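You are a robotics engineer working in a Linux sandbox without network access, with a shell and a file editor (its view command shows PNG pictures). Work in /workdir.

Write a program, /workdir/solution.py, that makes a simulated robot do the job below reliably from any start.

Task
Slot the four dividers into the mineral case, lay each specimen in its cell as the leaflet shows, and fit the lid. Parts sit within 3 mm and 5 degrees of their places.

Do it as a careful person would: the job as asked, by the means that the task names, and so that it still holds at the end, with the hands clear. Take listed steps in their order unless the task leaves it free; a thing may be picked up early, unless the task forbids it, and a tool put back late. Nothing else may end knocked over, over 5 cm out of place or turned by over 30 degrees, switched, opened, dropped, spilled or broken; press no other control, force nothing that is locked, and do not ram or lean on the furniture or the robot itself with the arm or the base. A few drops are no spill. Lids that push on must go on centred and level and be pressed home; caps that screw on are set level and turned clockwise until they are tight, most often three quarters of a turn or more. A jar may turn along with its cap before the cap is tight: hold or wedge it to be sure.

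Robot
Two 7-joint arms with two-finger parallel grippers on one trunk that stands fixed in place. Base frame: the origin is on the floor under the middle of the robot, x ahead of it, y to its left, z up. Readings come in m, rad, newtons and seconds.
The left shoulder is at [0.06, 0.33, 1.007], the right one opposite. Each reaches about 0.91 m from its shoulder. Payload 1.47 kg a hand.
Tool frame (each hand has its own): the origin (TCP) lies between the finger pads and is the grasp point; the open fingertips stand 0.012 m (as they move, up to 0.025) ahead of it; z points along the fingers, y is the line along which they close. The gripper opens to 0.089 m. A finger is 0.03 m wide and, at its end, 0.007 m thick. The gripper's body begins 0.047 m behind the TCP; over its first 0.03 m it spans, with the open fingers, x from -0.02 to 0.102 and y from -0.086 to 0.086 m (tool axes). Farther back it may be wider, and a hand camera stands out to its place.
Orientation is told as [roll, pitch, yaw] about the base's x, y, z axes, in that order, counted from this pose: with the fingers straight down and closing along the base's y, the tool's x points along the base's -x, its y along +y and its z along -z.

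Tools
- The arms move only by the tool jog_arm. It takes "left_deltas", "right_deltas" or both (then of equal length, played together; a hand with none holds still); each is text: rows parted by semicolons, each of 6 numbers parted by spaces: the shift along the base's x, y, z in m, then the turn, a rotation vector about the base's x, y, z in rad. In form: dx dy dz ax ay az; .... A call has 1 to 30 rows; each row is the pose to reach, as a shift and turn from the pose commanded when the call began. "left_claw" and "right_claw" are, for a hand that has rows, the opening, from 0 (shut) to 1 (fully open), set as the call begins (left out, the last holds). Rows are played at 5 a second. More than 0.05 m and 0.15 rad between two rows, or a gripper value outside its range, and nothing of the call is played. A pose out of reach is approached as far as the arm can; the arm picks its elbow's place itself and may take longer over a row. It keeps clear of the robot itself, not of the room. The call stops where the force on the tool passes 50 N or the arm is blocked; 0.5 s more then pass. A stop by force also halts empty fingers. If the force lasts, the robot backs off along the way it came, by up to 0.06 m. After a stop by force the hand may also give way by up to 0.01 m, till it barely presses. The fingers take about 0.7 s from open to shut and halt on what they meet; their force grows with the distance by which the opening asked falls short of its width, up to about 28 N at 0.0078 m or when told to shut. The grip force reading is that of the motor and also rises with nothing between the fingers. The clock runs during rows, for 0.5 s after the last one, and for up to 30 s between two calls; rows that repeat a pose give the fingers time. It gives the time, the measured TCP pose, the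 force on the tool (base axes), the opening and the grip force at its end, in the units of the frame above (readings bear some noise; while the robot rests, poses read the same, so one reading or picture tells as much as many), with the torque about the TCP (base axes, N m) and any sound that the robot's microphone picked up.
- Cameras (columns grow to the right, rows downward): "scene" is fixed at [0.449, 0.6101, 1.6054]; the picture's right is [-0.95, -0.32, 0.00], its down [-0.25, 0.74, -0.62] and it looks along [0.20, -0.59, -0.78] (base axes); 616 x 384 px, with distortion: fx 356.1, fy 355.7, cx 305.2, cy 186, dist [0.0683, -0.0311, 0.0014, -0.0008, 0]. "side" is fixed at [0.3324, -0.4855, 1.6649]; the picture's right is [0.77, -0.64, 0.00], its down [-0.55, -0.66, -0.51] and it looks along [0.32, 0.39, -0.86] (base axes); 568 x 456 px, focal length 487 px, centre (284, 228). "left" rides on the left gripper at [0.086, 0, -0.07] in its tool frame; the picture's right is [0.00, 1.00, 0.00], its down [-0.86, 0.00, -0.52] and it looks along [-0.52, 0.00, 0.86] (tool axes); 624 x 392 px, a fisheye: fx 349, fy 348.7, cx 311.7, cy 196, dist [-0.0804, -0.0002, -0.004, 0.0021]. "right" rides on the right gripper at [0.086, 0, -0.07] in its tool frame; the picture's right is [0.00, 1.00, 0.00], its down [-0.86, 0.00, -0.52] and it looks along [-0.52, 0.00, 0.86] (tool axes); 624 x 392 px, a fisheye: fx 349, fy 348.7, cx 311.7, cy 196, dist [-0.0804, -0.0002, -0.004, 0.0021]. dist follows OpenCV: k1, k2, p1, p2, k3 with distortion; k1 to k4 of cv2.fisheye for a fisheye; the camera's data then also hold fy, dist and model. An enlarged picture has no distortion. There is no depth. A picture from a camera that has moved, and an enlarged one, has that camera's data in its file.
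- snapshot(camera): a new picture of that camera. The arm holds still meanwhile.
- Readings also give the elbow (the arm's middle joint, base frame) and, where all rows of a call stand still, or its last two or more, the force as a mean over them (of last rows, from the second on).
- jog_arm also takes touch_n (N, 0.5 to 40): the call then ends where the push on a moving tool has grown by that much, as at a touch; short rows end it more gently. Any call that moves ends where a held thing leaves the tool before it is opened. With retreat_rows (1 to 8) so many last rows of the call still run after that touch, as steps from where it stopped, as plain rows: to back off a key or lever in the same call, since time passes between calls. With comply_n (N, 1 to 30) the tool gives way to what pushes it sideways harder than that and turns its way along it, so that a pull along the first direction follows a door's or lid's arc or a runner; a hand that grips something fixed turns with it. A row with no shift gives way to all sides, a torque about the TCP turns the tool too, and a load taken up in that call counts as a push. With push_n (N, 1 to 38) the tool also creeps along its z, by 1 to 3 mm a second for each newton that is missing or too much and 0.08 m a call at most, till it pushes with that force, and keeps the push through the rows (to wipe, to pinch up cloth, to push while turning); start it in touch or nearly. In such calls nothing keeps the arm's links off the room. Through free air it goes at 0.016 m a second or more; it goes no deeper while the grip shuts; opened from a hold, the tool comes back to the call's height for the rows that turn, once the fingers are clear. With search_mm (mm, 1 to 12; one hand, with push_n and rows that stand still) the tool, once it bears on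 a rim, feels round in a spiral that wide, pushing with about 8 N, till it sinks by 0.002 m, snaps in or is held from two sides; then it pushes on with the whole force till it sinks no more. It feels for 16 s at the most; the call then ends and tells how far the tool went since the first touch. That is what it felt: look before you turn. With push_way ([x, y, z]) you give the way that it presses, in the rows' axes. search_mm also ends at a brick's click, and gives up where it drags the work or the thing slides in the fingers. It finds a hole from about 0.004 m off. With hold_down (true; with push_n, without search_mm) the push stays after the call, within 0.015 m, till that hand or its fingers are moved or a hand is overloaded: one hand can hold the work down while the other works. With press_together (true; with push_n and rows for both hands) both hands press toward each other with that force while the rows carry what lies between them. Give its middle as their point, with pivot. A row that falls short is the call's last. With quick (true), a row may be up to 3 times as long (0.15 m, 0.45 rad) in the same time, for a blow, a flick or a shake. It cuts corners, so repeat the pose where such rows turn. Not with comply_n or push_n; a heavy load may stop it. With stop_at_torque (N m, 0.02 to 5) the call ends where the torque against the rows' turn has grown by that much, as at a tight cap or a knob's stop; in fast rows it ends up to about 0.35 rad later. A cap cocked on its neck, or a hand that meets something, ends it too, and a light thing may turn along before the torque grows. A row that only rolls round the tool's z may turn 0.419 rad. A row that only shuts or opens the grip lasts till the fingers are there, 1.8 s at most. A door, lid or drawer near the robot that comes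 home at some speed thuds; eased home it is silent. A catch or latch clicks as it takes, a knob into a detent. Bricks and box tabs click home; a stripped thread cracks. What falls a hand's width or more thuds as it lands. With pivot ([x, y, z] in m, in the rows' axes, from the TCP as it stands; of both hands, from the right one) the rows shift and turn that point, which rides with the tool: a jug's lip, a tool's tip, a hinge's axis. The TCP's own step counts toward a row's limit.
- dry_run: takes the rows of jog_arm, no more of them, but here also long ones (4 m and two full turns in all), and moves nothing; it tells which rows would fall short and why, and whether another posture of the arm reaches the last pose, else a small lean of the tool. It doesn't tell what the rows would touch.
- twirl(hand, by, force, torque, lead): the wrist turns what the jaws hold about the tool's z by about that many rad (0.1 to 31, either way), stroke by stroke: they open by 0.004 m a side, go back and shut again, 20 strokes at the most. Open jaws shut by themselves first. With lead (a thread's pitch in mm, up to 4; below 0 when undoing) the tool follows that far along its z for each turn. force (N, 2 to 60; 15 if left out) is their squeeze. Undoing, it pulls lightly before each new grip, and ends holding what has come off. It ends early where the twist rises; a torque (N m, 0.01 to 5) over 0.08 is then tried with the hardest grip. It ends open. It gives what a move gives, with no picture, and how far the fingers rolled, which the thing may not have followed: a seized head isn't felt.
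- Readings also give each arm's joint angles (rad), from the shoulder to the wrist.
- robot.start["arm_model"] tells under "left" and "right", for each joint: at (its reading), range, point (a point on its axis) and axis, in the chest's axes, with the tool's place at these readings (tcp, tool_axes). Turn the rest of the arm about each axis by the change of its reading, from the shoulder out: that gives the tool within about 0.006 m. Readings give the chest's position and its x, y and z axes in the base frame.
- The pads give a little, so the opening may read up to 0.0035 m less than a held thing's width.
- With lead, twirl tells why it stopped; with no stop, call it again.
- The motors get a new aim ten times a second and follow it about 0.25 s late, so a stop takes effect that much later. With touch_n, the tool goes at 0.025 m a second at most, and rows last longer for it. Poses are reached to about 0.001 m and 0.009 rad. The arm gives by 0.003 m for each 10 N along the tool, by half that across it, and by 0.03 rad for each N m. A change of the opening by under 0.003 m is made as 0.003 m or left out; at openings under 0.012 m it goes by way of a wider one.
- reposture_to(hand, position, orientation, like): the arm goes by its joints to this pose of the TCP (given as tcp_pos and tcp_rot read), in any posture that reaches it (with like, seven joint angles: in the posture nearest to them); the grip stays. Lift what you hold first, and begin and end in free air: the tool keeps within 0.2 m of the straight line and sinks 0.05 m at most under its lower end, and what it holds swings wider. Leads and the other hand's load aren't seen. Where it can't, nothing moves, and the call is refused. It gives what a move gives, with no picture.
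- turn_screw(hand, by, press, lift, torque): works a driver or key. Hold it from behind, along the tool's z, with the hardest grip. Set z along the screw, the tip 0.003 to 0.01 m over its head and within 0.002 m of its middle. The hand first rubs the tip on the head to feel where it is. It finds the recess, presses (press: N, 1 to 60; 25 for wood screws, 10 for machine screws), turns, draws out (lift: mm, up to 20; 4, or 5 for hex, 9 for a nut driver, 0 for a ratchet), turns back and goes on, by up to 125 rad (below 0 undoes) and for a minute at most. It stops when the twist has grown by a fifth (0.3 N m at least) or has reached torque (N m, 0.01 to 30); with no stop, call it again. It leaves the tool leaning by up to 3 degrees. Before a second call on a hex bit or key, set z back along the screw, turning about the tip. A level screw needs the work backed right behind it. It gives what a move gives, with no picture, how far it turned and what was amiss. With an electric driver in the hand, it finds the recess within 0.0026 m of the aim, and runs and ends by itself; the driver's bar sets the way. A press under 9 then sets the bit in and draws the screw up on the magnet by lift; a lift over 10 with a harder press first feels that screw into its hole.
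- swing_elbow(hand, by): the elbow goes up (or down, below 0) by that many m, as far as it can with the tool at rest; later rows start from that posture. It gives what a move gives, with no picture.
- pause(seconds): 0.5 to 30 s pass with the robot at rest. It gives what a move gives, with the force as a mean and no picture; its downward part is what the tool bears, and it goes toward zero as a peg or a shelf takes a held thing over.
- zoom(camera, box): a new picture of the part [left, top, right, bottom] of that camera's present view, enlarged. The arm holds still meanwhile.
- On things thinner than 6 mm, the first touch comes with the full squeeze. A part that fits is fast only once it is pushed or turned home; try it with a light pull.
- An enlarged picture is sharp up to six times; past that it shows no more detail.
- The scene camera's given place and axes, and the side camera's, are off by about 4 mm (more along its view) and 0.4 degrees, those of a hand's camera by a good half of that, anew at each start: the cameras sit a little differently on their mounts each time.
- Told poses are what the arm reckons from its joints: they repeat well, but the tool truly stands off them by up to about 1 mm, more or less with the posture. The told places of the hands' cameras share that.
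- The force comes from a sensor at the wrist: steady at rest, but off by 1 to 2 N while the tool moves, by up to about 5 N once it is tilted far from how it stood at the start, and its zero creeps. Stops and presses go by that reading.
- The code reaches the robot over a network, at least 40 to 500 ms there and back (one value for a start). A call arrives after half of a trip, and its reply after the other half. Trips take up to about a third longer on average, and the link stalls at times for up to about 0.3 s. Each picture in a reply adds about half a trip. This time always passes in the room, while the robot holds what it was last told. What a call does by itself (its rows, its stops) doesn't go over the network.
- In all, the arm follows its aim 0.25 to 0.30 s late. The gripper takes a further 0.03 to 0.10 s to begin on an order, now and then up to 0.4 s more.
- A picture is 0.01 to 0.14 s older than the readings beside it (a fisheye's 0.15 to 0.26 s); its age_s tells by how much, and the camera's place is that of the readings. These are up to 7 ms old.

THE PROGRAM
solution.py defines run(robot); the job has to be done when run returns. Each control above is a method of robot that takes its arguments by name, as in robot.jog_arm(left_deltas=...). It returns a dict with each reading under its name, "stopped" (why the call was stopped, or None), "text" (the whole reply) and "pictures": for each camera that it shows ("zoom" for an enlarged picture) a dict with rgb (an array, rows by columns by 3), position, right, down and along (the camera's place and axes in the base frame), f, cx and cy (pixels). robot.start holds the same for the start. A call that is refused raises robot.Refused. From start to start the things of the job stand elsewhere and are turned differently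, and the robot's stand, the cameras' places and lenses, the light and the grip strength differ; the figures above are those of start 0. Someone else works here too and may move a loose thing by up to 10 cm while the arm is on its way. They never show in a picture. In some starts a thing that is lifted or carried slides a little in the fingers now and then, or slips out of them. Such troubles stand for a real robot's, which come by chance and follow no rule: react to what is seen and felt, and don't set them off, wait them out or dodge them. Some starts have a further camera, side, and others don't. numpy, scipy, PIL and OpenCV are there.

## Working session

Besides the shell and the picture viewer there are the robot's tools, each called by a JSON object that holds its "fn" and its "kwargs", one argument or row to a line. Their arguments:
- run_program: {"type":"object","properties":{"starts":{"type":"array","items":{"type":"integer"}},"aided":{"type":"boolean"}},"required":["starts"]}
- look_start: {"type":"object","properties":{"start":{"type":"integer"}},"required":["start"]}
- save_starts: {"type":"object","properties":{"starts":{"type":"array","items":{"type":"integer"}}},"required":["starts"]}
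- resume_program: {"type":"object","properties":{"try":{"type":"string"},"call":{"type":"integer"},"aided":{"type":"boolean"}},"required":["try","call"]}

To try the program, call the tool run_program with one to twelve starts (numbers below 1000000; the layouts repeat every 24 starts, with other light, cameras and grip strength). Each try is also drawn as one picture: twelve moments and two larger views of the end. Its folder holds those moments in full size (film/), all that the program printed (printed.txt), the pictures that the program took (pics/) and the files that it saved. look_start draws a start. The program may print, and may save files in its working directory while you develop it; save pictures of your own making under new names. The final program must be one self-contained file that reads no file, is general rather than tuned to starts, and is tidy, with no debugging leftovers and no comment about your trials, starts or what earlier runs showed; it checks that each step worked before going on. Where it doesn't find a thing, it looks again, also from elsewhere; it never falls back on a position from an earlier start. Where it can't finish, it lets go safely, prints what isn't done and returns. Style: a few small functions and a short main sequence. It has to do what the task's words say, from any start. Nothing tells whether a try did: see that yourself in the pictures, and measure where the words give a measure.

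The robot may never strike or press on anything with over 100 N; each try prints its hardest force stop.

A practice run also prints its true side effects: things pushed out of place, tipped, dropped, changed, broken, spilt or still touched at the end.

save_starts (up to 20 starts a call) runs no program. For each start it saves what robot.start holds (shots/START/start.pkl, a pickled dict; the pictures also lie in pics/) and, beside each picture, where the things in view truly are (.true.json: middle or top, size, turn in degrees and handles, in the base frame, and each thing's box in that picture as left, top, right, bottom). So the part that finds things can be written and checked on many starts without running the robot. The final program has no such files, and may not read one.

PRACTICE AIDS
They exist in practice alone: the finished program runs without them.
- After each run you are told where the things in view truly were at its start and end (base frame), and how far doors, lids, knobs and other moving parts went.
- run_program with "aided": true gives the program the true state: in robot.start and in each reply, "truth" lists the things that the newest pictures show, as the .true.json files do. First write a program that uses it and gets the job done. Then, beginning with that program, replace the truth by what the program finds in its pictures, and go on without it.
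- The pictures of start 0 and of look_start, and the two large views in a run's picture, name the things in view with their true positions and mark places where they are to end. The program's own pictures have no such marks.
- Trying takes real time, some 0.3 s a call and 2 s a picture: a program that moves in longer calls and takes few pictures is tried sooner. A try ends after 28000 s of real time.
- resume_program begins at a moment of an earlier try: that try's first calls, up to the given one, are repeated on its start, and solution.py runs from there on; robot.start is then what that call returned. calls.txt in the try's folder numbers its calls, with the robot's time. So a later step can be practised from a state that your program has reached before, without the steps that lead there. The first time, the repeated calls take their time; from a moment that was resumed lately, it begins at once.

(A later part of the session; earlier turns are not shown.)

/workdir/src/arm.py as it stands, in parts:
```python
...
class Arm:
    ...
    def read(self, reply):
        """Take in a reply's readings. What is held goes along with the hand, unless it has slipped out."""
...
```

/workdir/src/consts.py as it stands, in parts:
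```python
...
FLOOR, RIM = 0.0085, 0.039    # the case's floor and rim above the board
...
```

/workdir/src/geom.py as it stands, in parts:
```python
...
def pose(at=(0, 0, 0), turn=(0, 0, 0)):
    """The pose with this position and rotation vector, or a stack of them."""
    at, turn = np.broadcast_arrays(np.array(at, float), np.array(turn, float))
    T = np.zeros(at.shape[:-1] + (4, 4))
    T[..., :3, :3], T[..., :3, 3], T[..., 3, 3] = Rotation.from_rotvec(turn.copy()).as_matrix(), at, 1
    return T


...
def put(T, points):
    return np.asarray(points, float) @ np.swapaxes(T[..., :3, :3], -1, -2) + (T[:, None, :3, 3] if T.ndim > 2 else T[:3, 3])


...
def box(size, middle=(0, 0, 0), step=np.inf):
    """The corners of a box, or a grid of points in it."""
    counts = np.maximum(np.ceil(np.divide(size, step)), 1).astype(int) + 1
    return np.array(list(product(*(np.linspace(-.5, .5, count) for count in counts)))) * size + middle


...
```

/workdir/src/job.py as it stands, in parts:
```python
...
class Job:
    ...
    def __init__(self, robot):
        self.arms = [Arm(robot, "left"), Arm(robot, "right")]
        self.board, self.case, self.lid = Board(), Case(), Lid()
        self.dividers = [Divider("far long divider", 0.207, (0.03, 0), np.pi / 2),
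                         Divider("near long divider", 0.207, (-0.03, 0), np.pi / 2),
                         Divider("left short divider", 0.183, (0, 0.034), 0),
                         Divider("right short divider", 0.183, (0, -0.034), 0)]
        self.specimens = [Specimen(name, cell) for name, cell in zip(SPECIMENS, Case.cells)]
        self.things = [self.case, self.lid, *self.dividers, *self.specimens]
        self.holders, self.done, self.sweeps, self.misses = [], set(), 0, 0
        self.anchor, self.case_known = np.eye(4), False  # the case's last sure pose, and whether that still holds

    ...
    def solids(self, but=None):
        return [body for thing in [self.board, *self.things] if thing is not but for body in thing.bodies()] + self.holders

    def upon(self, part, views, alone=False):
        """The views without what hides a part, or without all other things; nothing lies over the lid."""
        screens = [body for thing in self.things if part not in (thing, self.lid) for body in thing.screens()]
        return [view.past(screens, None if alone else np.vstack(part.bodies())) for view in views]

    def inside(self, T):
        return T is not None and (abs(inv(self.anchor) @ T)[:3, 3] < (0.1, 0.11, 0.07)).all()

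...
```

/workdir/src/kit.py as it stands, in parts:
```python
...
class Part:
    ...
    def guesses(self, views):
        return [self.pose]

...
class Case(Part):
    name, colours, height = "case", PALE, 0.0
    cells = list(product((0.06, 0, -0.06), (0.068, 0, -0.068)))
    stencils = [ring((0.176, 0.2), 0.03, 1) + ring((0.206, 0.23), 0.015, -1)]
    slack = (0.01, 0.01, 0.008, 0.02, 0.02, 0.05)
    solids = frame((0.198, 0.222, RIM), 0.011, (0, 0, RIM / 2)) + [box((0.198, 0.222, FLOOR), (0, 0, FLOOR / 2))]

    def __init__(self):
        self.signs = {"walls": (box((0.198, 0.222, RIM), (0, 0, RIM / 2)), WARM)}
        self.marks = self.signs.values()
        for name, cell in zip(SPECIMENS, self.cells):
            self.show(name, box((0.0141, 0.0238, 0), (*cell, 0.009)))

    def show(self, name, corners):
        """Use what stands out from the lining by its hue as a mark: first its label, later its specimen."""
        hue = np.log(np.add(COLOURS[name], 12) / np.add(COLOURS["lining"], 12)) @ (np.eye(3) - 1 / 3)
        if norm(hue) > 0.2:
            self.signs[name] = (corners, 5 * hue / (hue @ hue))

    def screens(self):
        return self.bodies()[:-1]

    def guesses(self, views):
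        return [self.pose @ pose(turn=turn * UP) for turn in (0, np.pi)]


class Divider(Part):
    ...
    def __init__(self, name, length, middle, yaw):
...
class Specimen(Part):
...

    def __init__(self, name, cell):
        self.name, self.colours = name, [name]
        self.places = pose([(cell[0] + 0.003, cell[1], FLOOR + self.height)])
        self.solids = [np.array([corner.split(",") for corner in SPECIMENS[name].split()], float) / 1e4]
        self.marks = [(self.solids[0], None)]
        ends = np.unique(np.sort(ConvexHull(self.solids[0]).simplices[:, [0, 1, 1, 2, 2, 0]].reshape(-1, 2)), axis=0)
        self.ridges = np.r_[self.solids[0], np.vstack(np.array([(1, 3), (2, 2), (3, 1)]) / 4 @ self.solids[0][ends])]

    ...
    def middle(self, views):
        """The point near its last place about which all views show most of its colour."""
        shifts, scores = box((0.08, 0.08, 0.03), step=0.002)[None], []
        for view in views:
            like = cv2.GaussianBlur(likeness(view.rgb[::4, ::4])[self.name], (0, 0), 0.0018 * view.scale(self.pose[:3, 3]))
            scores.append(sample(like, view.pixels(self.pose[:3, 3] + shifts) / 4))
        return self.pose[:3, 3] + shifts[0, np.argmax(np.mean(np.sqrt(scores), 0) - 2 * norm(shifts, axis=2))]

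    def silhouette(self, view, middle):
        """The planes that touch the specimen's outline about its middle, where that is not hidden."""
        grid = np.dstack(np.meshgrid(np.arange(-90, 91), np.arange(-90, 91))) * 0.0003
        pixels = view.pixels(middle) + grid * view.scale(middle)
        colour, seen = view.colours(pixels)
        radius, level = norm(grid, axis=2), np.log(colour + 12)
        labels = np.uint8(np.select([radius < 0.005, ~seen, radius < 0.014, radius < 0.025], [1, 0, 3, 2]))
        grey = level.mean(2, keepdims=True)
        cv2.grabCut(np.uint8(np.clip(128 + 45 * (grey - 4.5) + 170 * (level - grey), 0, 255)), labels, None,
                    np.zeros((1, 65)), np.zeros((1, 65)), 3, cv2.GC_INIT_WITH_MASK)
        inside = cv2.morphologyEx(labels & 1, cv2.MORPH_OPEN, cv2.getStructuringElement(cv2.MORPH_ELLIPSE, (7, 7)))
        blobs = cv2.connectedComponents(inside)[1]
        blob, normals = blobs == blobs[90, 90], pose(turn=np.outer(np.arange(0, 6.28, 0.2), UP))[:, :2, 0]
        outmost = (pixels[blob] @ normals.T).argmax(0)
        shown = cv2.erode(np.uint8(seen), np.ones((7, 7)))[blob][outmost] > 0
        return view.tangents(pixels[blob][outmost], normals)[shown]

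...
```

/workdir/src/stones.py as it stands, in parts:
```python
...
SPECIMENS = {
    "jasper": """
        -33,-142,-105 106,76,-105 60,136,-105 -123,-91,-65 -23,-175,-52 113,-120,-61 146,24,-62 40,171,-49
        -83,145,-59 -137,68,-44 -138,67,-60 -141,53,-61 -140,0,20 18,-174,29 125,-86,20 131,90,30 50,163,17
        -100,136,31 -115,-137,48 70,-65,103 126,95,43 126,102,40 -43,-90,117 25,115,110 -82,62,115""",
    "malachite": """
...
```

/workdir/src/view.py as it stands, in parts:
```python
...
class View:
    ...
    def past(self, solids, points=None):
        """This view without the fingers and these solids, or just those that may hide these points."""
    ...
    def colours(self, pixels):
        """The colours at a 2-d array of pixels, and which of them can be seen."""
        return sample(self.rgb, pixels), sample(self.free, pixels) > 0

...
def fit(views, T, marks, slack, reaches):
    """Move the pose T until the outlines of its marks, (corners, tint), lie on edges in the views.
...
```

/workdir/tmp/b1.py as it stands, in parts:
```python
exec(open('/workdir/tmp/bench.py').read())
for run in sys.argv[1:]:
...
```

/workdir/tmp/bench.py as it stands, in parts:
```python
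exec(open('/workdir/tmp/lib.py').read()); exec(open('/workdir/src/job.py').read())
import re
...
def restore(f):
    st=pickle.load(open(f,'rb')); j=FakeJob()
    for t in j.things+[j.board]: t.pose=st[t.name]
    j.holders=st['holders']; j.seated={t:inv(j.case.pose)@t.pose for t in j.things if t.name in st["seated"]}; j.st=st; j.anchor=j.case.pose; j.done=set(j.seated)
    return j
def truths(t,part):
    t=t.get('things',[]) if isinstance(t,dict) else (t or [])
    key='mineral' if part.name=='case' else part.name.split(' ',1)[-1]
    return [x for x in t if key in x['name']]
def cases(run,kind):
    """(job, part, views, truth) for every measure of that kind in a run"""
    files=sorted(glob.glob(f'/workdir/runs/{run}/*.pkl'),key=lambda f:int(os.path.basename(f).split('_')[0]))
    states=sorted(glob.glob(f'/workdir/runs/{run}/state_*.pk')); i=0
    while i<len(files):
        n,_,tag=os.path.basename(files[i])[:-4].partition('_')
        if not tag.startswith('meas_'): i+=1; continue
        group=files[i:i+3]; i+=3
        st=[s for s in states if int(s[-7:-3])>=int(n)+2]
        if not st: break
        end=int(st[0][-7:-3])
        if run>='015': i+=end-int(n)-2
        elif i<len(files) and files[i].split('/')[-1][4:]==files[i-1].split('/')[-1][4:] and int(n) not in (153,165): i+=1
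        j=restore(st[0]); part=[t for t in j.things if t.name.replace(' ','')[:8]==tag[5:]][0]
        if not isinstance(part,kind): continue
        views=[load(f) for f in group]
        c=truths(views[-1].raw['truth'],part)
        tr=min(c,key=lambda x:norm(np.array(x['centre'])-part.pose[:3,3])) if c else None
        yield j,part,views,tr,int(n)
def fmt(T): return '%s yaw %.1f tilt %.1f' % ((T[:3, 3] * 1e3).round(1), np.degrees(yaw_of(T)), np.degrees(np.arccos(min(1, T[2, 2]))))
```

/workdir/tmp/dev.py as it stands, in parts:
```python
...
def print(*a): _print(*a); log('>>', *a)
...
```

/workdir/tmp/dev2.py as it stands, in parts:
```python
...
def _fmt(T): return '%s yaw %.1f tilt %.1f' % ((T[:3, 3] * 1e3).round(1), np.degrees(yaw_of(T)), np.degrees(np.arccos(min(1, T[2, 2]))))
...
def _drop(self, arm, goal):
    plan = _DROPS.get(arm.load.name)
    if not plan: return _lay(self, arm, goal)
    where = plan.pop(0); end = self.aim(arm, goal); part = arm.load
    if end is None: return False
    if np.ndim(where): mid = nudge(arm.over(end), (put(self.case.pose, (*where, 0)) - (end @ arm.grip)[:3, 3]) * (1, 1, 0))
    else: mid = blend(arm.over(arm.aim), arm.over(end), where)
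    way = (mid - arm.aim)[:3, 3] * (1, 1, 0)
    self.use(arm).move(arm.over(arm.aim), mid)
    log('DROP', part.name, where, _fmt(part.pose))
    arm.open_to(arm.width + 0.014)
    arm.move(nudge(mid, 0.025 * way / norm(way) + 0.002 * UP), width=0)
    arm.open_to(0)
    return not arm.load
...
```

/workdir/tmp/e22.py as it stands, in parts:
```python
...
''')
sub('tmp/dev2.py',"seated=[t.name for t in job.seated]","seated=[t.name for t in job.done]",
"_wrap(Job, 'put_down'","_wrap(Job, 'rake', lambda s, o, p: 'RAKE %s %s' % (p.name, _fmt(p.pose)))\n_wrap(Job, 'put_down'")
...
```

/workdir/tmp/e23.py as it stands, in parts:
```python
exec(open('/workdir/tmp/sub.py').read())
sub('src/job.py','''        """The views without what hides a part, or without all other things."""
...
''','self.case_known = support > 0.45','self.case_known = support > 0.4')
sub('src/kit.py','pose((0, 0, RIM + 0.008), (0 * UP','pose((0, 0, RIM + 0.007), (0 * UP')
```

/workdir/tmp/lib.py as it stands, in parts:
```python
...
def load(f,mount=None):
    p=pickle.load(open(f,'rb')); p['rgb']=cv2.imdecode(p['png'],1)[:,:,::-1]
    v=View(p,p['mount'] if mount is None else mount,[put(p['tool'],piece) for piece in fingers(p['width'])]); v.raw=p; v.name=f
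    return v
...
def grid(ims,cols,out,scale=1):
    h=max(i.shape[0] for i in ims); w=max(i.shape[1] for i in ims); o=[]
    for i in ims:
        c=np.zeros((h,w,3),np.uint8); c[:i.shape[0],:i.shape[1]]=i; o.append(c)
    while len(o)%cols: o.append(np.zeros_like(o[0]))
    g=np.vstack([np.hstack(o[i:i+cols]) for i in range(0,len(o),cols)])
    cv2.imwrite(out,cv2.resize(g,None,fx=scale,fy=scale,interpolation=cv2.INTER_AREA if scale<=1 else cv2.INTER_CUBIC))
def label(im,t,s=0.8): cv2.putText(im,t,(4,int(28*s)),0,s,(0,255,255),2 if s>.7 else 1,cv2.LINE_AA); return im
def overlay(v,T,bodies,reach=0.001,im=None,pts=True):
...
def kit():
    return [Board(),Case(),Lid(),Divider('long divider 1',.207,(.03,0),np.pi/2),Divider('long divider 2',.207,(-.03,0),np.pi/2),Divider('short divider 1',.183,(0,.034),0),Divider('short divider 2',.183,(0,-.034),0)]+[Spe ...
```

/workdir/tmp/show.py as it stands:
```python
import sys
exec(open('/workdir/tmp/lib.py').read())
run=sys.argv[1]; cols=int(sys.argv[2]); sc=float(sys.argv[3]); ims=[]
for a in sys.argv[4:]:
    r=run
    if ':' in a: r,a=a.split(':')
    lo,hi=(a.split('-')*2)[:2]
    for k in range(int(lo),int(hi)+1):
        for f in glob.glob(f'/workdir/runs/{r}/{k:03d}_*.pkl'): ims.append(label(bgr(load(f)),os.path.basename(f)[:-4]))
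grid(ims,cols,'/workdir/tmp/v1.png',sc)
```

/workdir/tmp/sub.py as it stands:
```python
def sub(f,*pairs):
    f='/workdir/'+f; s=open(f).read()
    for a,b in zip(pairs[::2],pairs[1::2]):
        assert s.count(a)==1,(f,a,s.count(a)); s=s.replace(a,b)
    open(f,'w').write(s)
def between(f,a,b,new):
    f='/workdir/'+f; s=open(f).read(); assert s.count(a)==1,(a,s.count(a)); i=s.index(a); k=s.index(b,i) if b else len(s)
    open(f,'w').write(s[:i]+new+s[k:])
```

{"fn": "resume_program", "kwargs": {
  "try": "017_start6",
  "call": 190,
  "aided": true
}}

```text
start 6: the program crashed; ended at 1368 s after 248 calls; force stops 0; side effects: none; picture: runs/020_start6/film.png
truly, at the start (base frame, m): mineral case middle [0.674, 0.055, 0.767], turned -90.0 degrees; long divider middle [0.55, 0.32, 0.76], turned -90.0 degrees; short divider middle [0.77, -0.21, 0.76], turned -90.0 degrees; long divider middle [0.59, 0.32, 0.76], turned -90.0 degrees; short divider middle [0.81, -0.21, 0.76], turned -90.0 degrees; jasper specimen middle [0.674, -0.281, 0.759], turned 104.0 degrees; malachite specimen middle [0.671, -0.356, 0.753], turned 176.0 degrees; quartz specimen middle [0.765, -0.348, 0.755], turned 116.0 degrees; sodalite specimen middle [0.622, -0.354, 0.751], turned 52.0 degrees; sulphur specimen middle [0.632, -0.135, 0.759], turned -113.0 degrees; amethyst specimen middle [0.563, -0.282, 0.759], turned -102.0 degrees; rhodonite specimen middle [0.556, -0.139, 0.759], turned -138.0 degrees; obsidian specimen middle [0.701, -0.136, 0.759], turned -66.0 degrees; calcite specimen middle [0.571, -0.203, 0.759], turned -24.0 degrees; glazed case lid middle [0.73, 0.325, 0.764], turned -90.0 degrees; blue craft board middle [0.685, 0.055,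 0.748], turned -90.0 degrees
truly, at the end (base frame, m): mineral case middle [0.674, 0.055, 0.767], turned -90.0 degrees; long divider middle [0.644, 0.055, 0.768], turned 90.0 degrees; short divider middle [0.675, 0.089, 0.768], turned -180.0 degrees; long divider middle [0.705, 0.055, 0.768], turned -90.0 degrees; short divider middle [0.675, 0.021, 0.768], turned 180.0 degrees; jasper specimen middle [0.636, -0.213, 0.759], turned -90.0 degrees; malachite specimen middle [0.671, -0.356, 0.753], turned 176.0 degrees; quartz specimen middle [0.762, -0.35, 0.755], turned 122.0 degrees; sodalite specimen middle [0.622, -0.354, 0.751], turned 52.0 degrees; sulphur specimen middle [0.66, 0.063, 0.769], turned -87.0 degrees; amethyst specimen middle [0.56, -0.282, 0.759], turned -102.0 degrees; rhodonite specimen middle [0.554, -0.139, 0.759], turned -138.0 degrees; obsidian specimen middle [0.697, -0.132, 0.759], turned -32.0 degrees; calcite specimen middle [0.568, -0.203, 0.759], turned -25.0 degrees; glazed case lid middle [0.729, 0.324, 0.764], turned -90.0 degrees; blue craft board middle [0.683, 0.055, 0.748], turned -90.0 degrees
jasper False
Traceback (most recent call last):
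  File "solution.py", line 1413, in run
    print(name, job.install([s for s in job.specimens if s.name == name][0]))
                ~~~~~~~~~~~^^^^^^^^^^^^^^^^^^^^^^^^^^^^^^^^^^^^^^^^^^^^^^^^^
  File "solution.py", line 1369, in _limited
    return _install(self, part)
  File "solution.py", line 1337, in g
    t0 = _time.process_time(); out = f(self, *a, **k); TAG[0] = old
                                     ~^^^^^^^^^^^^^^^
  File "solution.py", line 1287, in install
    if not self.busy() and not (self.locate(part) and (self.case_known or self.locate(self.case))):
                                ~~~~~~~~~~~^^^^^^
  File "solution.py", line 1372, in <lambda>
    Job.locate = lambda self, part: LAST['calls'] < getattr(self, 'limit', 1e9) and _locate(self, part)
                                                                                    ~~~~~~~^^^^^^^^^^^^
  File "solution.py", line 1050, in locate
    if self.measure(part):
       ~~~~~~~~~~~~^^^^^^
  File "solution.py", line 1338, in g
    s = after(self, out, *a, **k)
  File "solution.py", line 1354, in <lambda>
    _wrap(Job, 'measure', lambda s, o, p: (_dump(s), 'MEASURE %s %s %s %s %s' % (p.name, o, _fmt(p.pose), _true(p), _off(s, p) if hasattr(p, 'places') and s.inside(p.pose) else ''))[1], 'meas')
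                                                                                            ~~~~^^^^^^^^
  File "solution.py", line 1324, in _fmt
    def _fmt(T): return '%s yaw %.1f tilt %.1f' % ((T[:3, 3] * 1e3).round(1), np.degrees(yaw_of(T)), np.degrees(np.arccos(min(1, T[2, 2]))))
                                                    ~^^^^^^^
TypeError: 'NoneType' object is not subscriptable
```

```bash
cd /workdir; grep -v " look \|^   c\|^  best\|^  refine\|^  aim off" runs/020_start6/log.txt | cut -c1-200 | head -120
```

```text
MEASURE jasper True [ 670.7 -282.6  759. ] yaw -166.1 tilt 0.4 TRUE [0.671, -0.282, 0.759] yaw 194.0 tilt 0  (2s)
ROUTE jasper right REST [ 0.635 -0.213  0.759] cost 0.5 w 33.9+23.9 take [2.64 0.05 0.02] hold [-0.75 -0.06 -0.  ] (7s)
  feel 3N left 0.5 (0s)
TAKE jasper True width 33.7 (33.9) (0s)
DROP jasper (0.07, -0.082) [726.1 -79.8 813.3] yaw 39.5 tilt 2.5
CARRY jasper off [ -10.3 -200.9   -0. ] mm [ 2.3 -1.4 38.3] deg (1s)
MEASURE jasper False [726.  -78.1 767. ] yaw 38.3 tilt 2.6 TRUE [0.722, -0.136, 0.759] yaw 135.0 tilt 124  (3s)
SWEEP (0s)
MEASURE jasper True [ 722.4 -136.8  760.5] yaw 143.1 tilt 124.0 TRUE [0.722, -0.136, 0.759] yaw 135.0 tilt 124  (3s)
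ROUTE jasper right REST [ 0.735 -0.213  0.763] cost 13.5 w 34.8+24.0 take [-0.6   0.92 -0.5 ] hold [ 3.03  0.34 -0.24] (6s)
  feel 3N left 39.1 (0s)
  feel 3N left 39.1 (0s)
TAKE jasper False width 58.5 (34.8) (0s)
CARRY jasper off [ -13.7 -259.8   -6.9] mm [-133.6   57.7   73.1] deg (0s)
MEASURE jasper True [ 722.4 -137.   760.1] yaw 143.6 tilt 124.1 TRUE [0.722, -0.136, 0.759] yaw 135.0 tilt 124  (2s)
ROUTE jasper right REST [ 0.655 -0.213  0.763] cost 17.8 w 35.2+22.9 take [-0.73  0.84 -0.64] hold [ 2.99  0.34 -0.1 ] (2s)
  feel 3N left 32.6 (0s)
  feel 3N left 29.9 (0s)
TAKE jasper False width 57.6 (35.2) (0s)
CARRY jasper off [ -13.7 -259.9   -6.7] mm [-133.7   57.9   73.4] deg (0s)
MEASURE jasper True [ 722.5 -137.1  760.2] yaw 143.9 tilt 124.1 TRUE [0.722, -0.136, 0.759] yaw 135.0 tilt 124  (2s)
ROUTE jasper right REST [ 0.655 -0.213  0.763] cost 15.9 w 35.1+24.0 take [-0.68  0.84 -0.6 ] hold [ 3.03  0.36 -0.13] (2s)
  feel 3N left 30.8 (0s)
  feel 3N left 30.3 (0s)
TAKE jasper False width 58.5 (35.1) (0s)
CARRY jasper off [ -14.  -259.7   -6.8] mm [-133.7   58.    73.4] deg (0s)
MEASURE jasper True [ 723.2 -137.4  760.3] yaw 145.4 tilt 124.2 TRUE [0.723, -0.136, 0.759] yaw 136.0 tilt 124  (3s)
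ROUTE jasper right REST [ 0.635 -0.213  0.763] cost 11.2 w 34.9+24.0 take [-0.52  0.92 -0.5 ] hold [-1.93  0.3   0.26] (8s)
  feel 3N left 35.8 (0s)
  feel 3N left 35.7 (0s)
TAKE jasper False width 58.5 (34.9) (0s)
CARRY jasper off [ -13.2 -259.5   -6.8] mm [-134.9   56.4   73.8] deg (0s)
MEASURE jasper True [ 723.1 -136.8  759.9] yaw 144.8 tilt 124.3 TRUE [0.723, -0.136, 0.759] yaw 136.0 tilt 124  (2s)
ROUTE jasper right REST [ 0.735 -0.213  0.763] cost 13.9 w 34.9+24.0 take [-0.57  0.72 -0.41] hold [ 3.08  0.56 -0.2 ] (4s)
  feel 3N left 23.1 (0s)
  feel 3N left 22.1 (0s)
TAKE jasper False width 58.8 (34.9) (0s)
CARRY jasper off [ -13.2 -259.6   -7. ] mm [-134.7   56.8   73.7] deg (0s)
MEASURE jasper True [ 725.7 -136.4  760.3] yaw 148.5 tilt 124.5 TRUE [0.725, -0.135, 0.759] yaw 140.0 tilt 124  (2s)
ROUTE jasper left REST [ 0.655 -0.253  0.763] cost 14.6 w 34.4+18.0 take [ 2.96  0.3  -0.2 ] hold [ 0.35  1.03 -0.12] (4s)
  feel 3N left 3.2 (0s)
  feel 3N left 1.0 (0s)
TAKE jasper True width 31.6 (34.4) (0s)
  feel 2N left 6.5 (0s)
CARRY jasper off [ -80.9 -376.5   -0.2] mm [ 4.7 44.4  0.3] deg (1s)
MEASURE jasper True [ 646.7 -252.8  758.9] yaw -12.0 tilt 0.1 TRUE [0.647, -0.252, 0.759] yaw -12.0 tilt 0  (2s)
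ROUTE jasper right REST [ 0.635 -0.213  0.759] cost 0.2 w 33.9+24.0 take [ 2.14  0.01 -0.01] hold [ 2.35  0.01 -0.  ] (9s)
  feel 3N left 0.3 (0s)
TAKE jasper True width 33.7 (33.9) (0s)
  feel 2N left 2.6 (0s)
CARRY jasper off [-100.8 -336.1   -8.4] mm [ 0.1  0.1 -0.3] deg (1s)
INSTALL jasper False call 159 t 1141 (66s)
>> jasper False
MEASURE sulphur True [ 629.5 -135.9  759.3] yaw -23.5 tilt 0.3 TRUE [0.629, -0.136, 0.759] yaw -23.0 tilt 0  (2s)
ROUTE sulphur right seat cost 4.1 w 34.9+24.0 take [ 2.25  0.18 -0.08] hold [ 2.66  0.21 -0.  ] (13s)
  feel 3N left 0.4 (0s)
TAKE sulphur True width 34.8 (34.9) (0s)
DROP sulphur (0.011, 0.014) [684.6  68.7 813.2] yaw -0.4 tilt 0.6
CARRY sulphur off [14.3 37.5 -0. ] mm [-0.   0.1 -0.4] deg (1s)
MEASURE sulphur False [692.6  91.5 767. ] yaw -0.2 tilt 0.1 TRUE [0.66, 0.063, 0.769] yaw 3.0 tilt 134 off [14.3 37.5 -0. ] mm [-0.   0.1 -0.4] deg (2s)
SWEEP (0s)
MEASURE sulphur False [667.2  58.9 758.5] yaw 0.1 tilt 0.0 TRUE [0.66, 0.063, 0.769] yaw 3.0 tilt 134 off [-10.4   4.   -8.5] mm [ 0.   0.  -0.1] deg (3s)
MEASURE sulphur False [876.  454.  758.5] yaw 0.0 tilt 0.0 TRUE [0.66, 0.063, 0.769] yaw 3.0 tilt 134  (3s)
MEASURE sulphur False [692.8  91.3 767. ] yaw -0.3 tilt 0.1 TRUE [0.66, 0.063, 0.769] yaw 3.0 tilt 134 off [15.2 36.5 -0. ] mm [-0.   0.1 -0.5] deg (2s)
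SWEEP (0s)
MEASURE sulphur False [666.2  57.1 758.5] yaw -0.1 tilt 0.0 TRUE [0.66, 0.063, 0.769] yaw 3.0 tilt 134 off [-11.8   3.3  -8.5] mm [ 0.   0.  -0.2] deg (3s)
```

```bash
cd /workdir && grep -n "" runs/020_start6/log.txt | sed -n '14,26p;58,76p' | cut -c1-330; grep -n "MEASURE sulphur False" -B4 runs/020_start6/log.txt | cut -c1-170 | head -50
```

```text
14:  refine jasper [ 670.9 -282.8  758.9] yaw -165.9 tilt 0.4 support 0.86 d [ 0.1 -0.2 -0.1] [ 0.  -0.1  0.2] (0s)
15:   c14 t671 r 2 [ 0.668  -0.2828  0.8199] [2.64 0.05 0.02] err [-0.4  0.5  0. ] [-1. -1.  4.] F [0.5, -0.3, 0.0] w 0.0576 0.0 q [-0.3  0.7  0.5  1.7 -0.4  0.9 -2.3]   
16:   c15 t675 r 15 [ 0.6699 -0.282   0.7799] [2.64 0.05 0.02] err [-0.  -0.2 -0.4] [-1. -1.  4.] F [0.5, 0.1, 0.4] w 0.0576 0.2 q [-0.3  0.7  0.5  1.7 -0.4  0.8 -2.3] {'touch_n': 3.0}  
17:  feel 3N left 0.5 (0s)
18:   c16 t676 r 2 [ 0.6699 -0.2821  0.7798] [2.64 0.05 0.02] err [-0.  -0.  -0.2] [-1. -1.  3.] F [0.1, 0.1, 0.3] w 0.0337 25.7 q [-0.3  0.7  0.5  1.7 -0.4  0.8 -2.3]   
19:TAKE jasper True width 33.7 (33.9) (0s)
20:  aim off [-0.1 -0.   0. ] gap 5.4 (1s)
21:   c18 t686 r 47 [ 0.7442 -0.0284  0.8342] [-0.74 -0.06  0.  ] err [-16.9 -52.6  -0.3] [ 36. -22. 688.] F [0.1, 0.2, 0.1] w 0.0337 25.8 q [ 0.3  1.3  0.   0.4 -0.   1.5  0.4]  SHORT ['right hand out of reach, approached as far as the arm can: row 4 (row 4: the arm is stretched; short by 0.009 m and 0.105 rad)']
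22:DROP jasper (0.07, -0.082) [726.1 -79.8 813.3] yaw 39.5 tilt 2.5
23:   c19 t687 r 2 [ 0.7273 -0.081   0.8339] [-0.06 -0.04  0.  ] err [0.2 0.1 0.4] [ 1. -2. -0.] F [0.5, 0.1, 0.2] w 0.0473 0.1 q [ 0.3  1.3  0.   0.4 -0.   1.5  0.4]   
24:   c20 t688 r 10 [ 0.7512 -0.0044  0.8362] [-0.74 -0.06  0.  ] err [-24.1 -75.   -2. ] [ 37. -25. 667.] F [0.5, -0.1, 0.5] w 0.0 21.8 q [ 0.3  1.2  0.   0.5 -0.   1.5  0.4]  SHORT ['right hand out of reach, approached as far as the arm can: row 2 (row 2: the arm is stretched; short by 0.008 m and 0.052 rad)']
25:   c21 t690 r 2 [ 0.7271 -0.0794  0.8342] [-0.08 -0.03  0.01] err [ 0.  -0.   0.1] [0. 0. 0.] F [0.4, 0.3, 0.5] w 0.0 21.1 q [ 0.3  1.2  0.   0.5 -0.   1.5  0.4]   
26:CARRY jasper off [ -10.3 -200.9   -0. ] mm [ 2.3 -1.4 38.3] deg (1s)
58:  best jasper [ 722.4 -136.8  760.5] yaw 143.1 tilt 124.0 support 0.72 d [ 0. -0.  0.] [0.  0.1 0. ] (0s)
59:MEASURE jasper True [ 722.4 -136.8  760.5] yaw 143.1 tilt 124.0 TRUE [0.722, -0.136, 0.759] yaw 135.0 tilt 124  (3s)
60:ROUTE jasper right REST [ 0.735 -0.213  0.763] cost 13.5 w 34.8+24.0 take [-0.6   0.92 -0.5 ] hold [ 3.03  0.34 -0.24] (6s)
61:   c51 t785 r 33 [ 0.6702 -0.1092  0.7989] [-0.6   0.92 -0.5 ] err [0.1 0.2 0.3] [3. 2. 0.] F [-0.4, -1.3, 0.0] w 0.0585 0.0 q [ 1.4  1.1 -1.1  1.9 -0.6  0.2  2. ]   
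62:   c52 look 17 take_jasper
63:  refine jasper [ 722.6 -137.   760.1] yaw 142.8 tilt 124.1 support 0.80 d [ 0.2 -0.2 -0.4] [ 0.2 -0.3  0.3] (0s)
64:   c53 t787 r 2 [ 0.6777 -0.1139  0.7932] [-0.6   0.92 -0.5 ] err [ 0.1 -0.   0.1] [-3.  3.  3.] F [0.1, -1.2, 0.1] w 0.0585 0.0 q [ 1.4  1.1 -1.1  1.9 -0.6  0.2  2.1]   
65:   c54 t788 r 15 [ 0.7082 -0.1303  0.7733] [-0.6   0.92 -0.5 ] err [-29.6  16.4  19.6] [-3.  3.  3.] F [-0.3, -0.7, 0.6] w 0.0585 0.0 q [ 1.4  1.1 -1.1  1.9 -0.6  0.2  2. ] {'touch_n': 3.0} SHORT ["stopped in row 2 (right hand): the force on the tool changed by as much as was asked; the commanded pose now lies on the row's li
66:  feel 3N left 39.1 (0s)
67:   c55 t789 r 32 [ 0.7082 -0.1303  0.7733] [-0.6   0.92 -0.5 ] err [-29.5  16.4  19.7] [-3.  3.  2.] F [-0.5, -1.4, 0.0] w 0.0585 0.0 q [ 1.4  1.1 -1.1  1.9 -0.6  0.2  2.1] {'touch_n': 3.0} SHORT ["stopped in row 3 (right hand): the force on the tool changed by as much as was asked; the commanded pose now lies on the row's li
68:  feel 3N left 39.1 (0s)
69:   c56 t790 r 2 [ 0.68   -0.1149  0.7919] [-0.59  0.92 -0.5 ] err [-1.2  1.1  1.1] [-2. -0.  0.] F [-0.5, -1.6, 0.2] w 0.0585 0.1 q [ 1.4  1.1 -1.1  1.9 -0.6  0.2  2.1]   
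70:   c57 t793 r 10 [ 0.6416 -0.0941  0.8171] [-0.59  0.92 -0.5 ] err [-1.3  0.6  0.8] [-2. -0.  0.] F [-0.4, -1.2, -0.3] w 0.0585 0.1 q [ 1.5  1.  -1.1  2.  -0.6  0.2  2. ]   
71:TAKE jasper False width 58.5 (34.8) (0s)
72:CARRY jasper off [ -13.7 -259.8   -6.9] mm [-133.6   57.7   73.1] deg (0s)
73:   c58 t799 r 20 [ 0.7081 -0.1461  0.8513] [-1.03  0.23 -0.02] err [-1.5  0.2  0.2] [-5. -0.  0.] F [0.2, -0.5, 0.4] w 0.0884 0.1 q [ 0.5  0.7 -0.3  1.5  0.1  0.8  1.3]   
74:   c59 look 18 meas_jasper
75:   c60 t806 r 29 [ 0.7285 -0.1378  0.8527] [0.78 0.04 0.11] err [-0.9  0.1  0.7] [-1. -3. -8.] F [-0.2, 0.3, 0.9] w 0.0884 0.0 q [ 0.2  0.9  0.1  1.1 -0.   1.1 -0.5]   
76:   c61 look 19 meas_jasper
251-   c185 look 50 meas_sulphur
252-  refine case [675.4  54.  748. ] yaw 0.1 tilt 0.0 support 0.80 d [ 1.8 -0.8  0. ] [ 0.  -0.   0.2] (0s)
253-  best sulphur [664.9  61.4 768.8] yaw 23.9 tilt 134.1 support 0.26 d [-27.7 -30.1   1.8] [  27.2 -132.    11.9] (0s)
254-  best sulphur [663.5  61.7 769.4] yaw 18.6 tilt 129.3 support 0.24 d [-1.5  0.3  0.5] [-0.2  5.1 -1.4] (0s)
255:MEASURE sulphur False [692.6  91.5 767. ] yaw -0.2 tilt 0.1 TRUE [0.66, 0.063, 0.769] yaw 3.0 tilt 134 off [14.3 37.5 -0. ] mm [-0.   0.1 -0.4] deg (2s)
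--
277-   c209 look 61 meas_sulphur
278-  refine case [674.6  55.  748. ] yaw 0.2 tilt 0.0 support 0.95 d [-0.8  1.   0. ] [0.  0.  0.1] (0s)
279-  best sulphur [661.8  61.3 765.1] yaw 67.7 tilt 125.5 support 0.23 d [-5.4  2.3  6.6] [129.6  10.5  37.2] (1s)
280-  best sulphur [661.5  61.5 765.1] yaw 66.7 tilt 126.9 support 0.23 d [-0.3  0.2  0. ] [ 1.1  0.9 -0.9] (0s)
281:MEASURE sulphur False [667.2  58.9 758.5] yaw 0.1 tilt 0.0 TRUE [0.66, 0.063, 0.769] yaw 3.0 tilt 134 off [-10.4   4.   -8.5] mm [ 0.   0.  -0.1] deg (3s)
--
286-   c214 t1297 l 15 [0.8402 0.4798 0.8432] [ 0.49  0.52 -0.21] err [-0.1 -0.6 -0.5] [ 2. -3. -4.] F [0.0, 0.9, 0.1] w 0.0887 0.0 q [-0.5  1.1  0.5  1.  -0.2  0.7  0.2]
287-   c215 look 64 meas_sulphur
288-  best sulphur [875.6 453.7 759.1] yaw 0.3 tilt 5.0 support 0.12 d [-0.4 -0.3  0.6] [-4.9  0.8  0.3] (0s)
289-  best sulphur [875.5 453.7 759.8] yaw -0.2 tilt 8.5 support 0.11 d [-0.1 -0.1  0.7] [-3.6  0.3 -0.5] (0s)
290:MEASURE sulphur False [876.  454.  758.5] yaw 0.0 tilt 0.0 TRUE [0.66, 0.063, 0.769] yaw 3.0 tilt 134  (3s)
--
298-   c223 look 69 meas_sulphur
299-  refine case [674.8  54.7 748. ] yaw 0.2 tilt 0.0 support 0.96 d [ 0.2 -0.3  0. ] [ 0.  0. -0.] (0s)
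300-  best sulphur [660.3  61.7 769.1] yaw 93.1 tilt 148.3 support 0.32 d [-32.5 -29.6   2.1] [  45.8 -148.4   32. ] (0s)
301-  best sulphur [660.3  61.7 769.2] yaw 93.6 tilt 148.2 support 0.31 d [-0.  -0.   0.1] [-0.3 -0.2 -0.4] (0s)
302:MEASURE sulphur False [692.8  91.3 767. ] yaw -0.3 tilt 0.1 TRUE [0.66, 0.063, 0.769] yaw 3.0 tilt 134 off [15.2 36.5 -0. ] mm [-0.   0.1 -0.5] deg (2s)
--
324-   c245 look 80 meas_sulphur
325-  refine case [675.   53.8 747.9] yaw 0.2 tilt 0.0 support 0.94 d [ 0.2 -0.9 -0.1] [ 0.   0.  -0.1] (0s)
326-  best sulphur [664.2  59.4 768.5] yaw 159.3 tilt 155.0 support 0.24 d [-2.1  2.3 10. ] [ -81.  -151.2   37.5] (0s)
327-  best sulphur [663.3  60.  769.8] yaw 144.5 tilt 156.3 support 0.20 d [-0.9  0.6  1.3] [3.4 1.9 2.1] (0s)
328:MEASURE sulphur False [666.2  57.1 758.5] yaw -0.1 tilt 0.0 TRUE [0.66, 0.063, 0.769] yaw 3.0 tilt 134 off [-11.8   3.3  -8.5] mm [ 0.   0.  -0.2] deg (3s)
```

```bash
cd /workdir && python3 tmp/show.py 020_start6 4 0.55 46-48 17 57-59 14 65-67 15
```

```text
(no output)
```

View /workdir/tmp/v1.png

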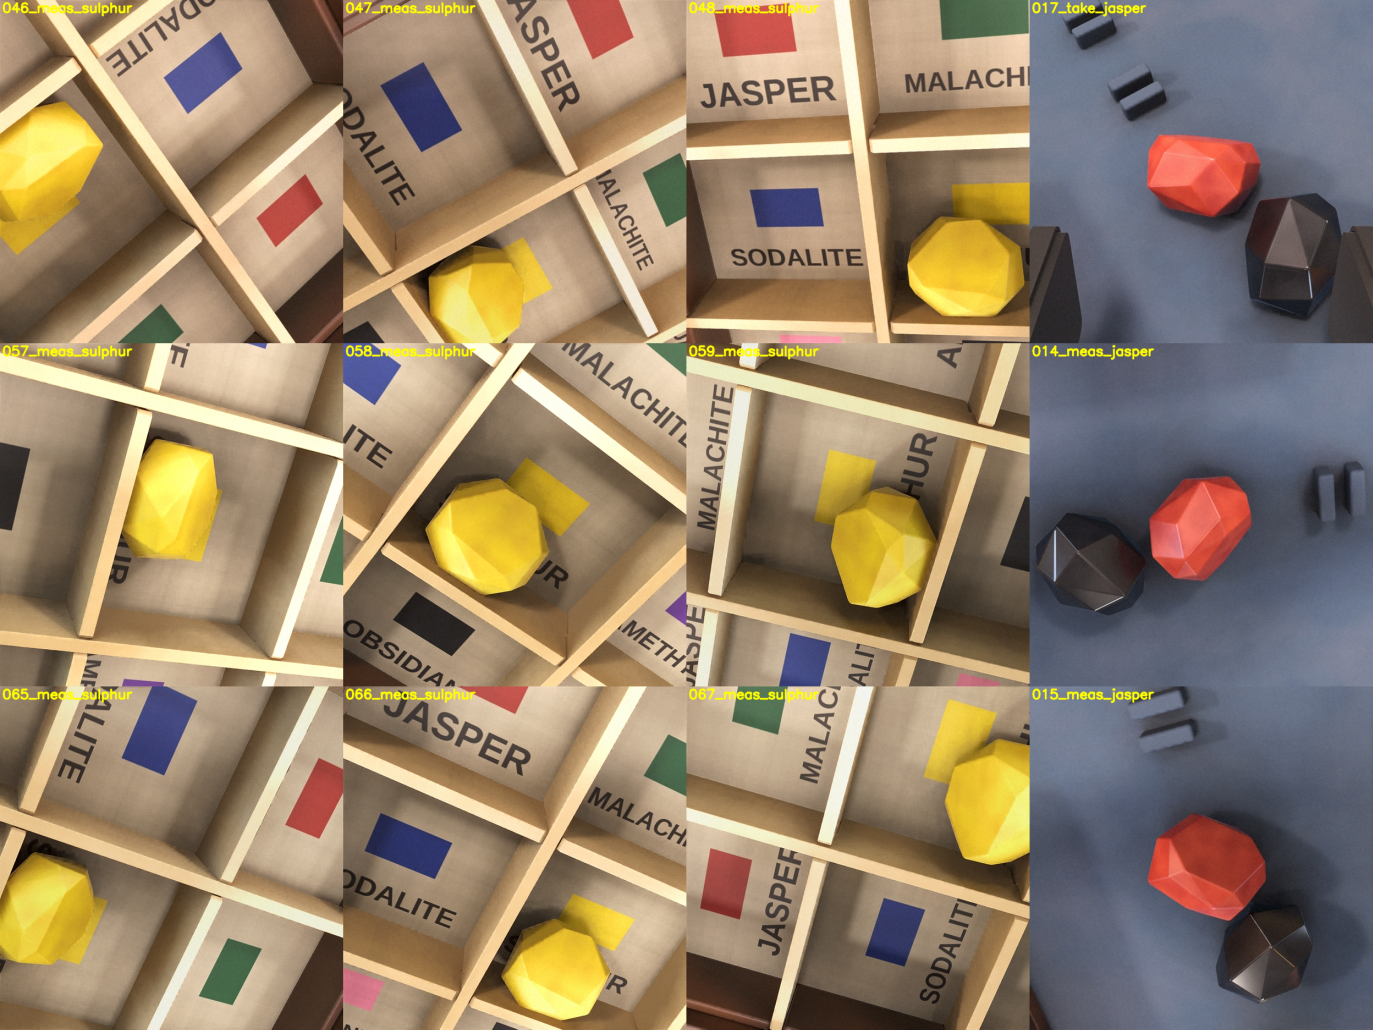

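```bash
cd /workdir && cat > tmp/e24.py <<'EOF'
exec(open('/workdir/tmp/sub.py').read())
sub('src/kit.py','''    cells = list(product((0.06, 0, -0.06), (0.068, 0, -0.068)))
''','''    labels = {name: box((0.0141, 0.0238, 0.0001), (*cell, 0.009))
              for name, cell in zip(SPECIMENS, product((0.06, 0, -0.06), (0.068, 0, -0.068)))}
''','''        for name, cell in zip(SPECIMENS, self.cells):
            self.show(name, box((0.0141, 0.0238, 0), (*cell, 0.009)))
''','''        for name, corners in self.labels.items():
            self.show(name, corners)
''','''    def __init__(self, name, cell):
        self.name, self.colours = name, [name]
        self.places = pose([(cell[0] + 0.003, cell[1], FLOOR + self.height)])
''','''    def __init__(self, name, case):
        self.name, self.colours, self.case = name, [name], case
        self.places = pose([case.labels[name].mean(0) * (1, 1, 0) + (0.003, 0, FLOOR + self.height)])
''','''about its middle, where that is not hidden."""''','''about its middle, where that is not hidden or on its label."""''',
'''        shown = cv2.erode(np.uint8(seen), np.ones((7, 7)))[blob][outmost] > 0
''','''        _, plain = view.past([put(self.case.pose, self.case.labels[self.name])]).colours(pixels)
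        shown = cv2.erode(np.uint8(plain), np.ones((7, 7)))[blob][outmost] > 0
''')
sub('src/job.py','[Specimen(name, cell) for name, cell in zip(SPECIMENS, Case.cells)]','[Specimen(name, self.case) for name in SPECIMENS]')
sub('tmp/bench.py','[Specimen(name, cell) for name, cell in zip(SPECIMENS, Case.cells)]','[Specimen(name, self.case) for name in SPECIMENS]')
sub('tmp/dev2.py',"def _fmt(T): return '","def _fmt(T): return 'None' if T is None else '","    if not plan: return _lay","    if not plan or not self.inside(goal): return _lay")
EOF
python3 tmp/e24.py; cat tmp/b1.py; python3 tmp/b1.py 020_start6
```

```text
exec(open('/workdir/tmp/bench.py').read())
for run in sys.argv[1:]:
  for j,part,views,tr,n in cases(run,Specimen):
    if tr is None or norm(np.array(tr['centre'])-part.pose[:3,3])>0.02: continue
    truth=pose(tr['centre'],np.radians(tr['yaw']+90)*UP)
    part.pose=pose(np.array(tr['centre'])+RANDOM.normal(size=3)*0.002)
    v=j.upon(part,views); t0=time.time()
    fits=[fit(v,T,part.marks,part.slack,part.reaches) for T in part.guesses(v)[1:]+[truth]]
    good=[s for T,s in fits[:-1] if apart(T,truth)[1]<0.12]; bad=[s for T,s in fits if apart(T,truth)[1]>=0.12]
    T,s=fits[-1]
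    print(n,part.name[:6],'in' if j.inside(truth) else '  ','true %.2f'%s,'found %.2f'%max(good+[0]),'false %.2f'%max(bad+[0]),((T-truth)[:3,3]*1e3).round(1),np.degrees(turn_of(T@inv(truth))).round(1),tr.get('tilt'),'%.1fs'%(time.time()-t0))
1 jasper    true 0.75 found 0.77 false 0.00 [-0.3 -0.6 -0. ] [ 0.1  0.5 -0.1] 0 1.3s
14 jasper    true 0.21 found 0.00 false 0.72 [ 0.4 -1.   1.5] [-4.6 -3.2  2.2] 124 1.2s
18 jasper    true 0.25 found 0.00 false 0.73 [ 1.  -0.6  1.9] [-5.7 -0.9  0.8] 124 1.3s
22 jasper    true 0.23 found 0.22 false 0.75 [ 0.4 -0.3  1.3] [-2.7 -1.3  2. ] 124 1.3s
26 jasper    true 0.25 found 0.00 false 0.74 [ 0.6 -0.6  1.8] [-4.7  2.3  1.4] 124 1.3s
30 jasper    true 0.25 found 0.00 false 0.75 [ 0.9 -0.6  1.9] [-3.8 -2.3  0.2] 124 1.3s
34 jasper    true 0.21 found 0.00 false 0.73 [ 0.6 -0.3  0.9] [-4.7 -1.   5.1] 124 1.4s
38 jasper    true 0.76 found 0.76 false 0.00 [-0.3 -0.8 -0.1] [-0.   0.1 -0. ] 0 1.3s
42 sulphu    true 0.79 found 0.79 false 0.26 [0.5 0.1 0.3] [ 0.2  0.2 -0.4] 0 1.2s
57 sulphu in true 0.20 found 0.00 false 0.30 [-0.1 -0.4  0.3] [-1.   1.2 -2.1] 134 0.9sTraceback (most recent call last):
  File "/workdir/tmp/b1.py", line 3, in <module>
    for j,part,views,tr,n in cases(run,Specimen):
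                             ~~~~~^^^^^^^^^^^^^^
  File "<string>", line 36, in cases
  File "<string>", line 36, in <lambda>
TypeError: 'NoneType' object is not subscriptable
```

```bash
cd /workdir && cat > tmp/b2.py <<'EOF'
exec(open('/workdir/tmp/bench.py').read())
run=sys.argv[1]; name=sys.argv[2]; ims=[]
states=sorted(glob.glob(f'/workdir/runs/{run}/state_*.pk'))
for n in map(int,sys.argv[3:]):
    j=restore([s for s in states if int(s[-7:-3])>=n+2][0]); part=[t for t in j.things if t.name==name][0]
    views=[load(glob.glob(f'/workdir/runs/{run}/{k:03d}_*.pkl')[0]) for k in range(n,n+3)]
    tr=truths(views[-1].raw['truth'],part)[0]
    v=j.upon(part,views); mid=part.middle(v); print(n,'middle',(mid-tr['centre']).round(4),[len(part.silhouette(x,mid)) for x in v])
    fits=[fit(v,T,part.marks,part.slack,part.reaches) for T in part.guesses(v)]
    print(' ',np.round([s for T,s in fits],2))
    R=Rotation.random(20000,random_state=2); tilt=np.degrees(np.arccos(R.as_matrix()[:,2,2])); R=R[abs(tilt-tr['tilt'])<3]
    part.pose=pose(tr['centre']); v=j.upon(part,views)
    fits=[fit(v,pose(tr['centre'],r),part.marks,part.slack,part.reaches) for r in R.as_rotvec()[:250]]
    T,s=max(fits,key=lambda f:f[1]); print('  brute',fmt(T),s,np.sort([f[1] for f in fits])[-8:].round(2))
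    for x in v:
        im=overlay(x,T,part.marks,0.0005); pl=part.silhouette(x,mid)
        print('   gaps',((pl[:,3]-(pl[:,:3]@put(T,part.solids[0]).T).max(1))*1e3).round(1))
        ims.append(im)
grid(ims,3,'/workdir/tmp/v1.png',0.7)
EOF
python3 tmp/b2.py 020_start6 sulphur 57 76
```

```text
57 middle [ 0.0032 -0.0021 -0.0055] [14, 18, 26]
  [0.15 0.14 0.16 0.21 0.18 0.2  0.28 0.16 0.2  0.17 0.18 0.25 0.18 0.19 0.18 0.18 0.18 0.16]
  brute [659.6  63.4 769.5] yaw -6.9 tilt 134.4 0.625 [0.27 0.27 0.28 0.29 0.6  0.61 0.62 0.62]
   gaps [-1.2 -1.9 -2.3 -2.6 -2.6 -2.8 -3.6 -0.6 -1.1 -0.9 -0.7 -0.9 -0.9 -0.8]
   gaps [-2.3 -4.4 -4.6 -4.5 -6.  -7.1 -7.9 -8.9 -9.6 -8.6 -7.1 -7.7 -6.8 -4.9 -2.8 -0.1 -0.2 -0.2]
   gaps [-0.4 -0.2 -0.9 -3.3 -5.6 -5.6 -3.4 -2.2 -1.2 -0.1 -0.2 -0.3 -0.3 -0.2  0.  -0.1 -1.7 -0.7 -0.1 -0.1 -0.1 -0.1 -0.1 -0.3]Traceback (most recent call last):
  File "/workdir/tmp/b2.py", line 8, in <module>
    v=j.upon(part,views); mid=part.middle(v); print(n,'middle',(mid-tr['centre']).round(4),[len(part.silhouette(x,mid)) for x in v])
  File "<string>", line 48, in upon
    return _nx.concatenate(arrs, 0, dtype=dtype, casting=casting)
           ~~~~~~~~~~~~~~~^^^^^^^^^^^^^^^^^^^^^^^^^^^^^^^^^^^^^^^
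ValueError: need at least one array to concatenate
```

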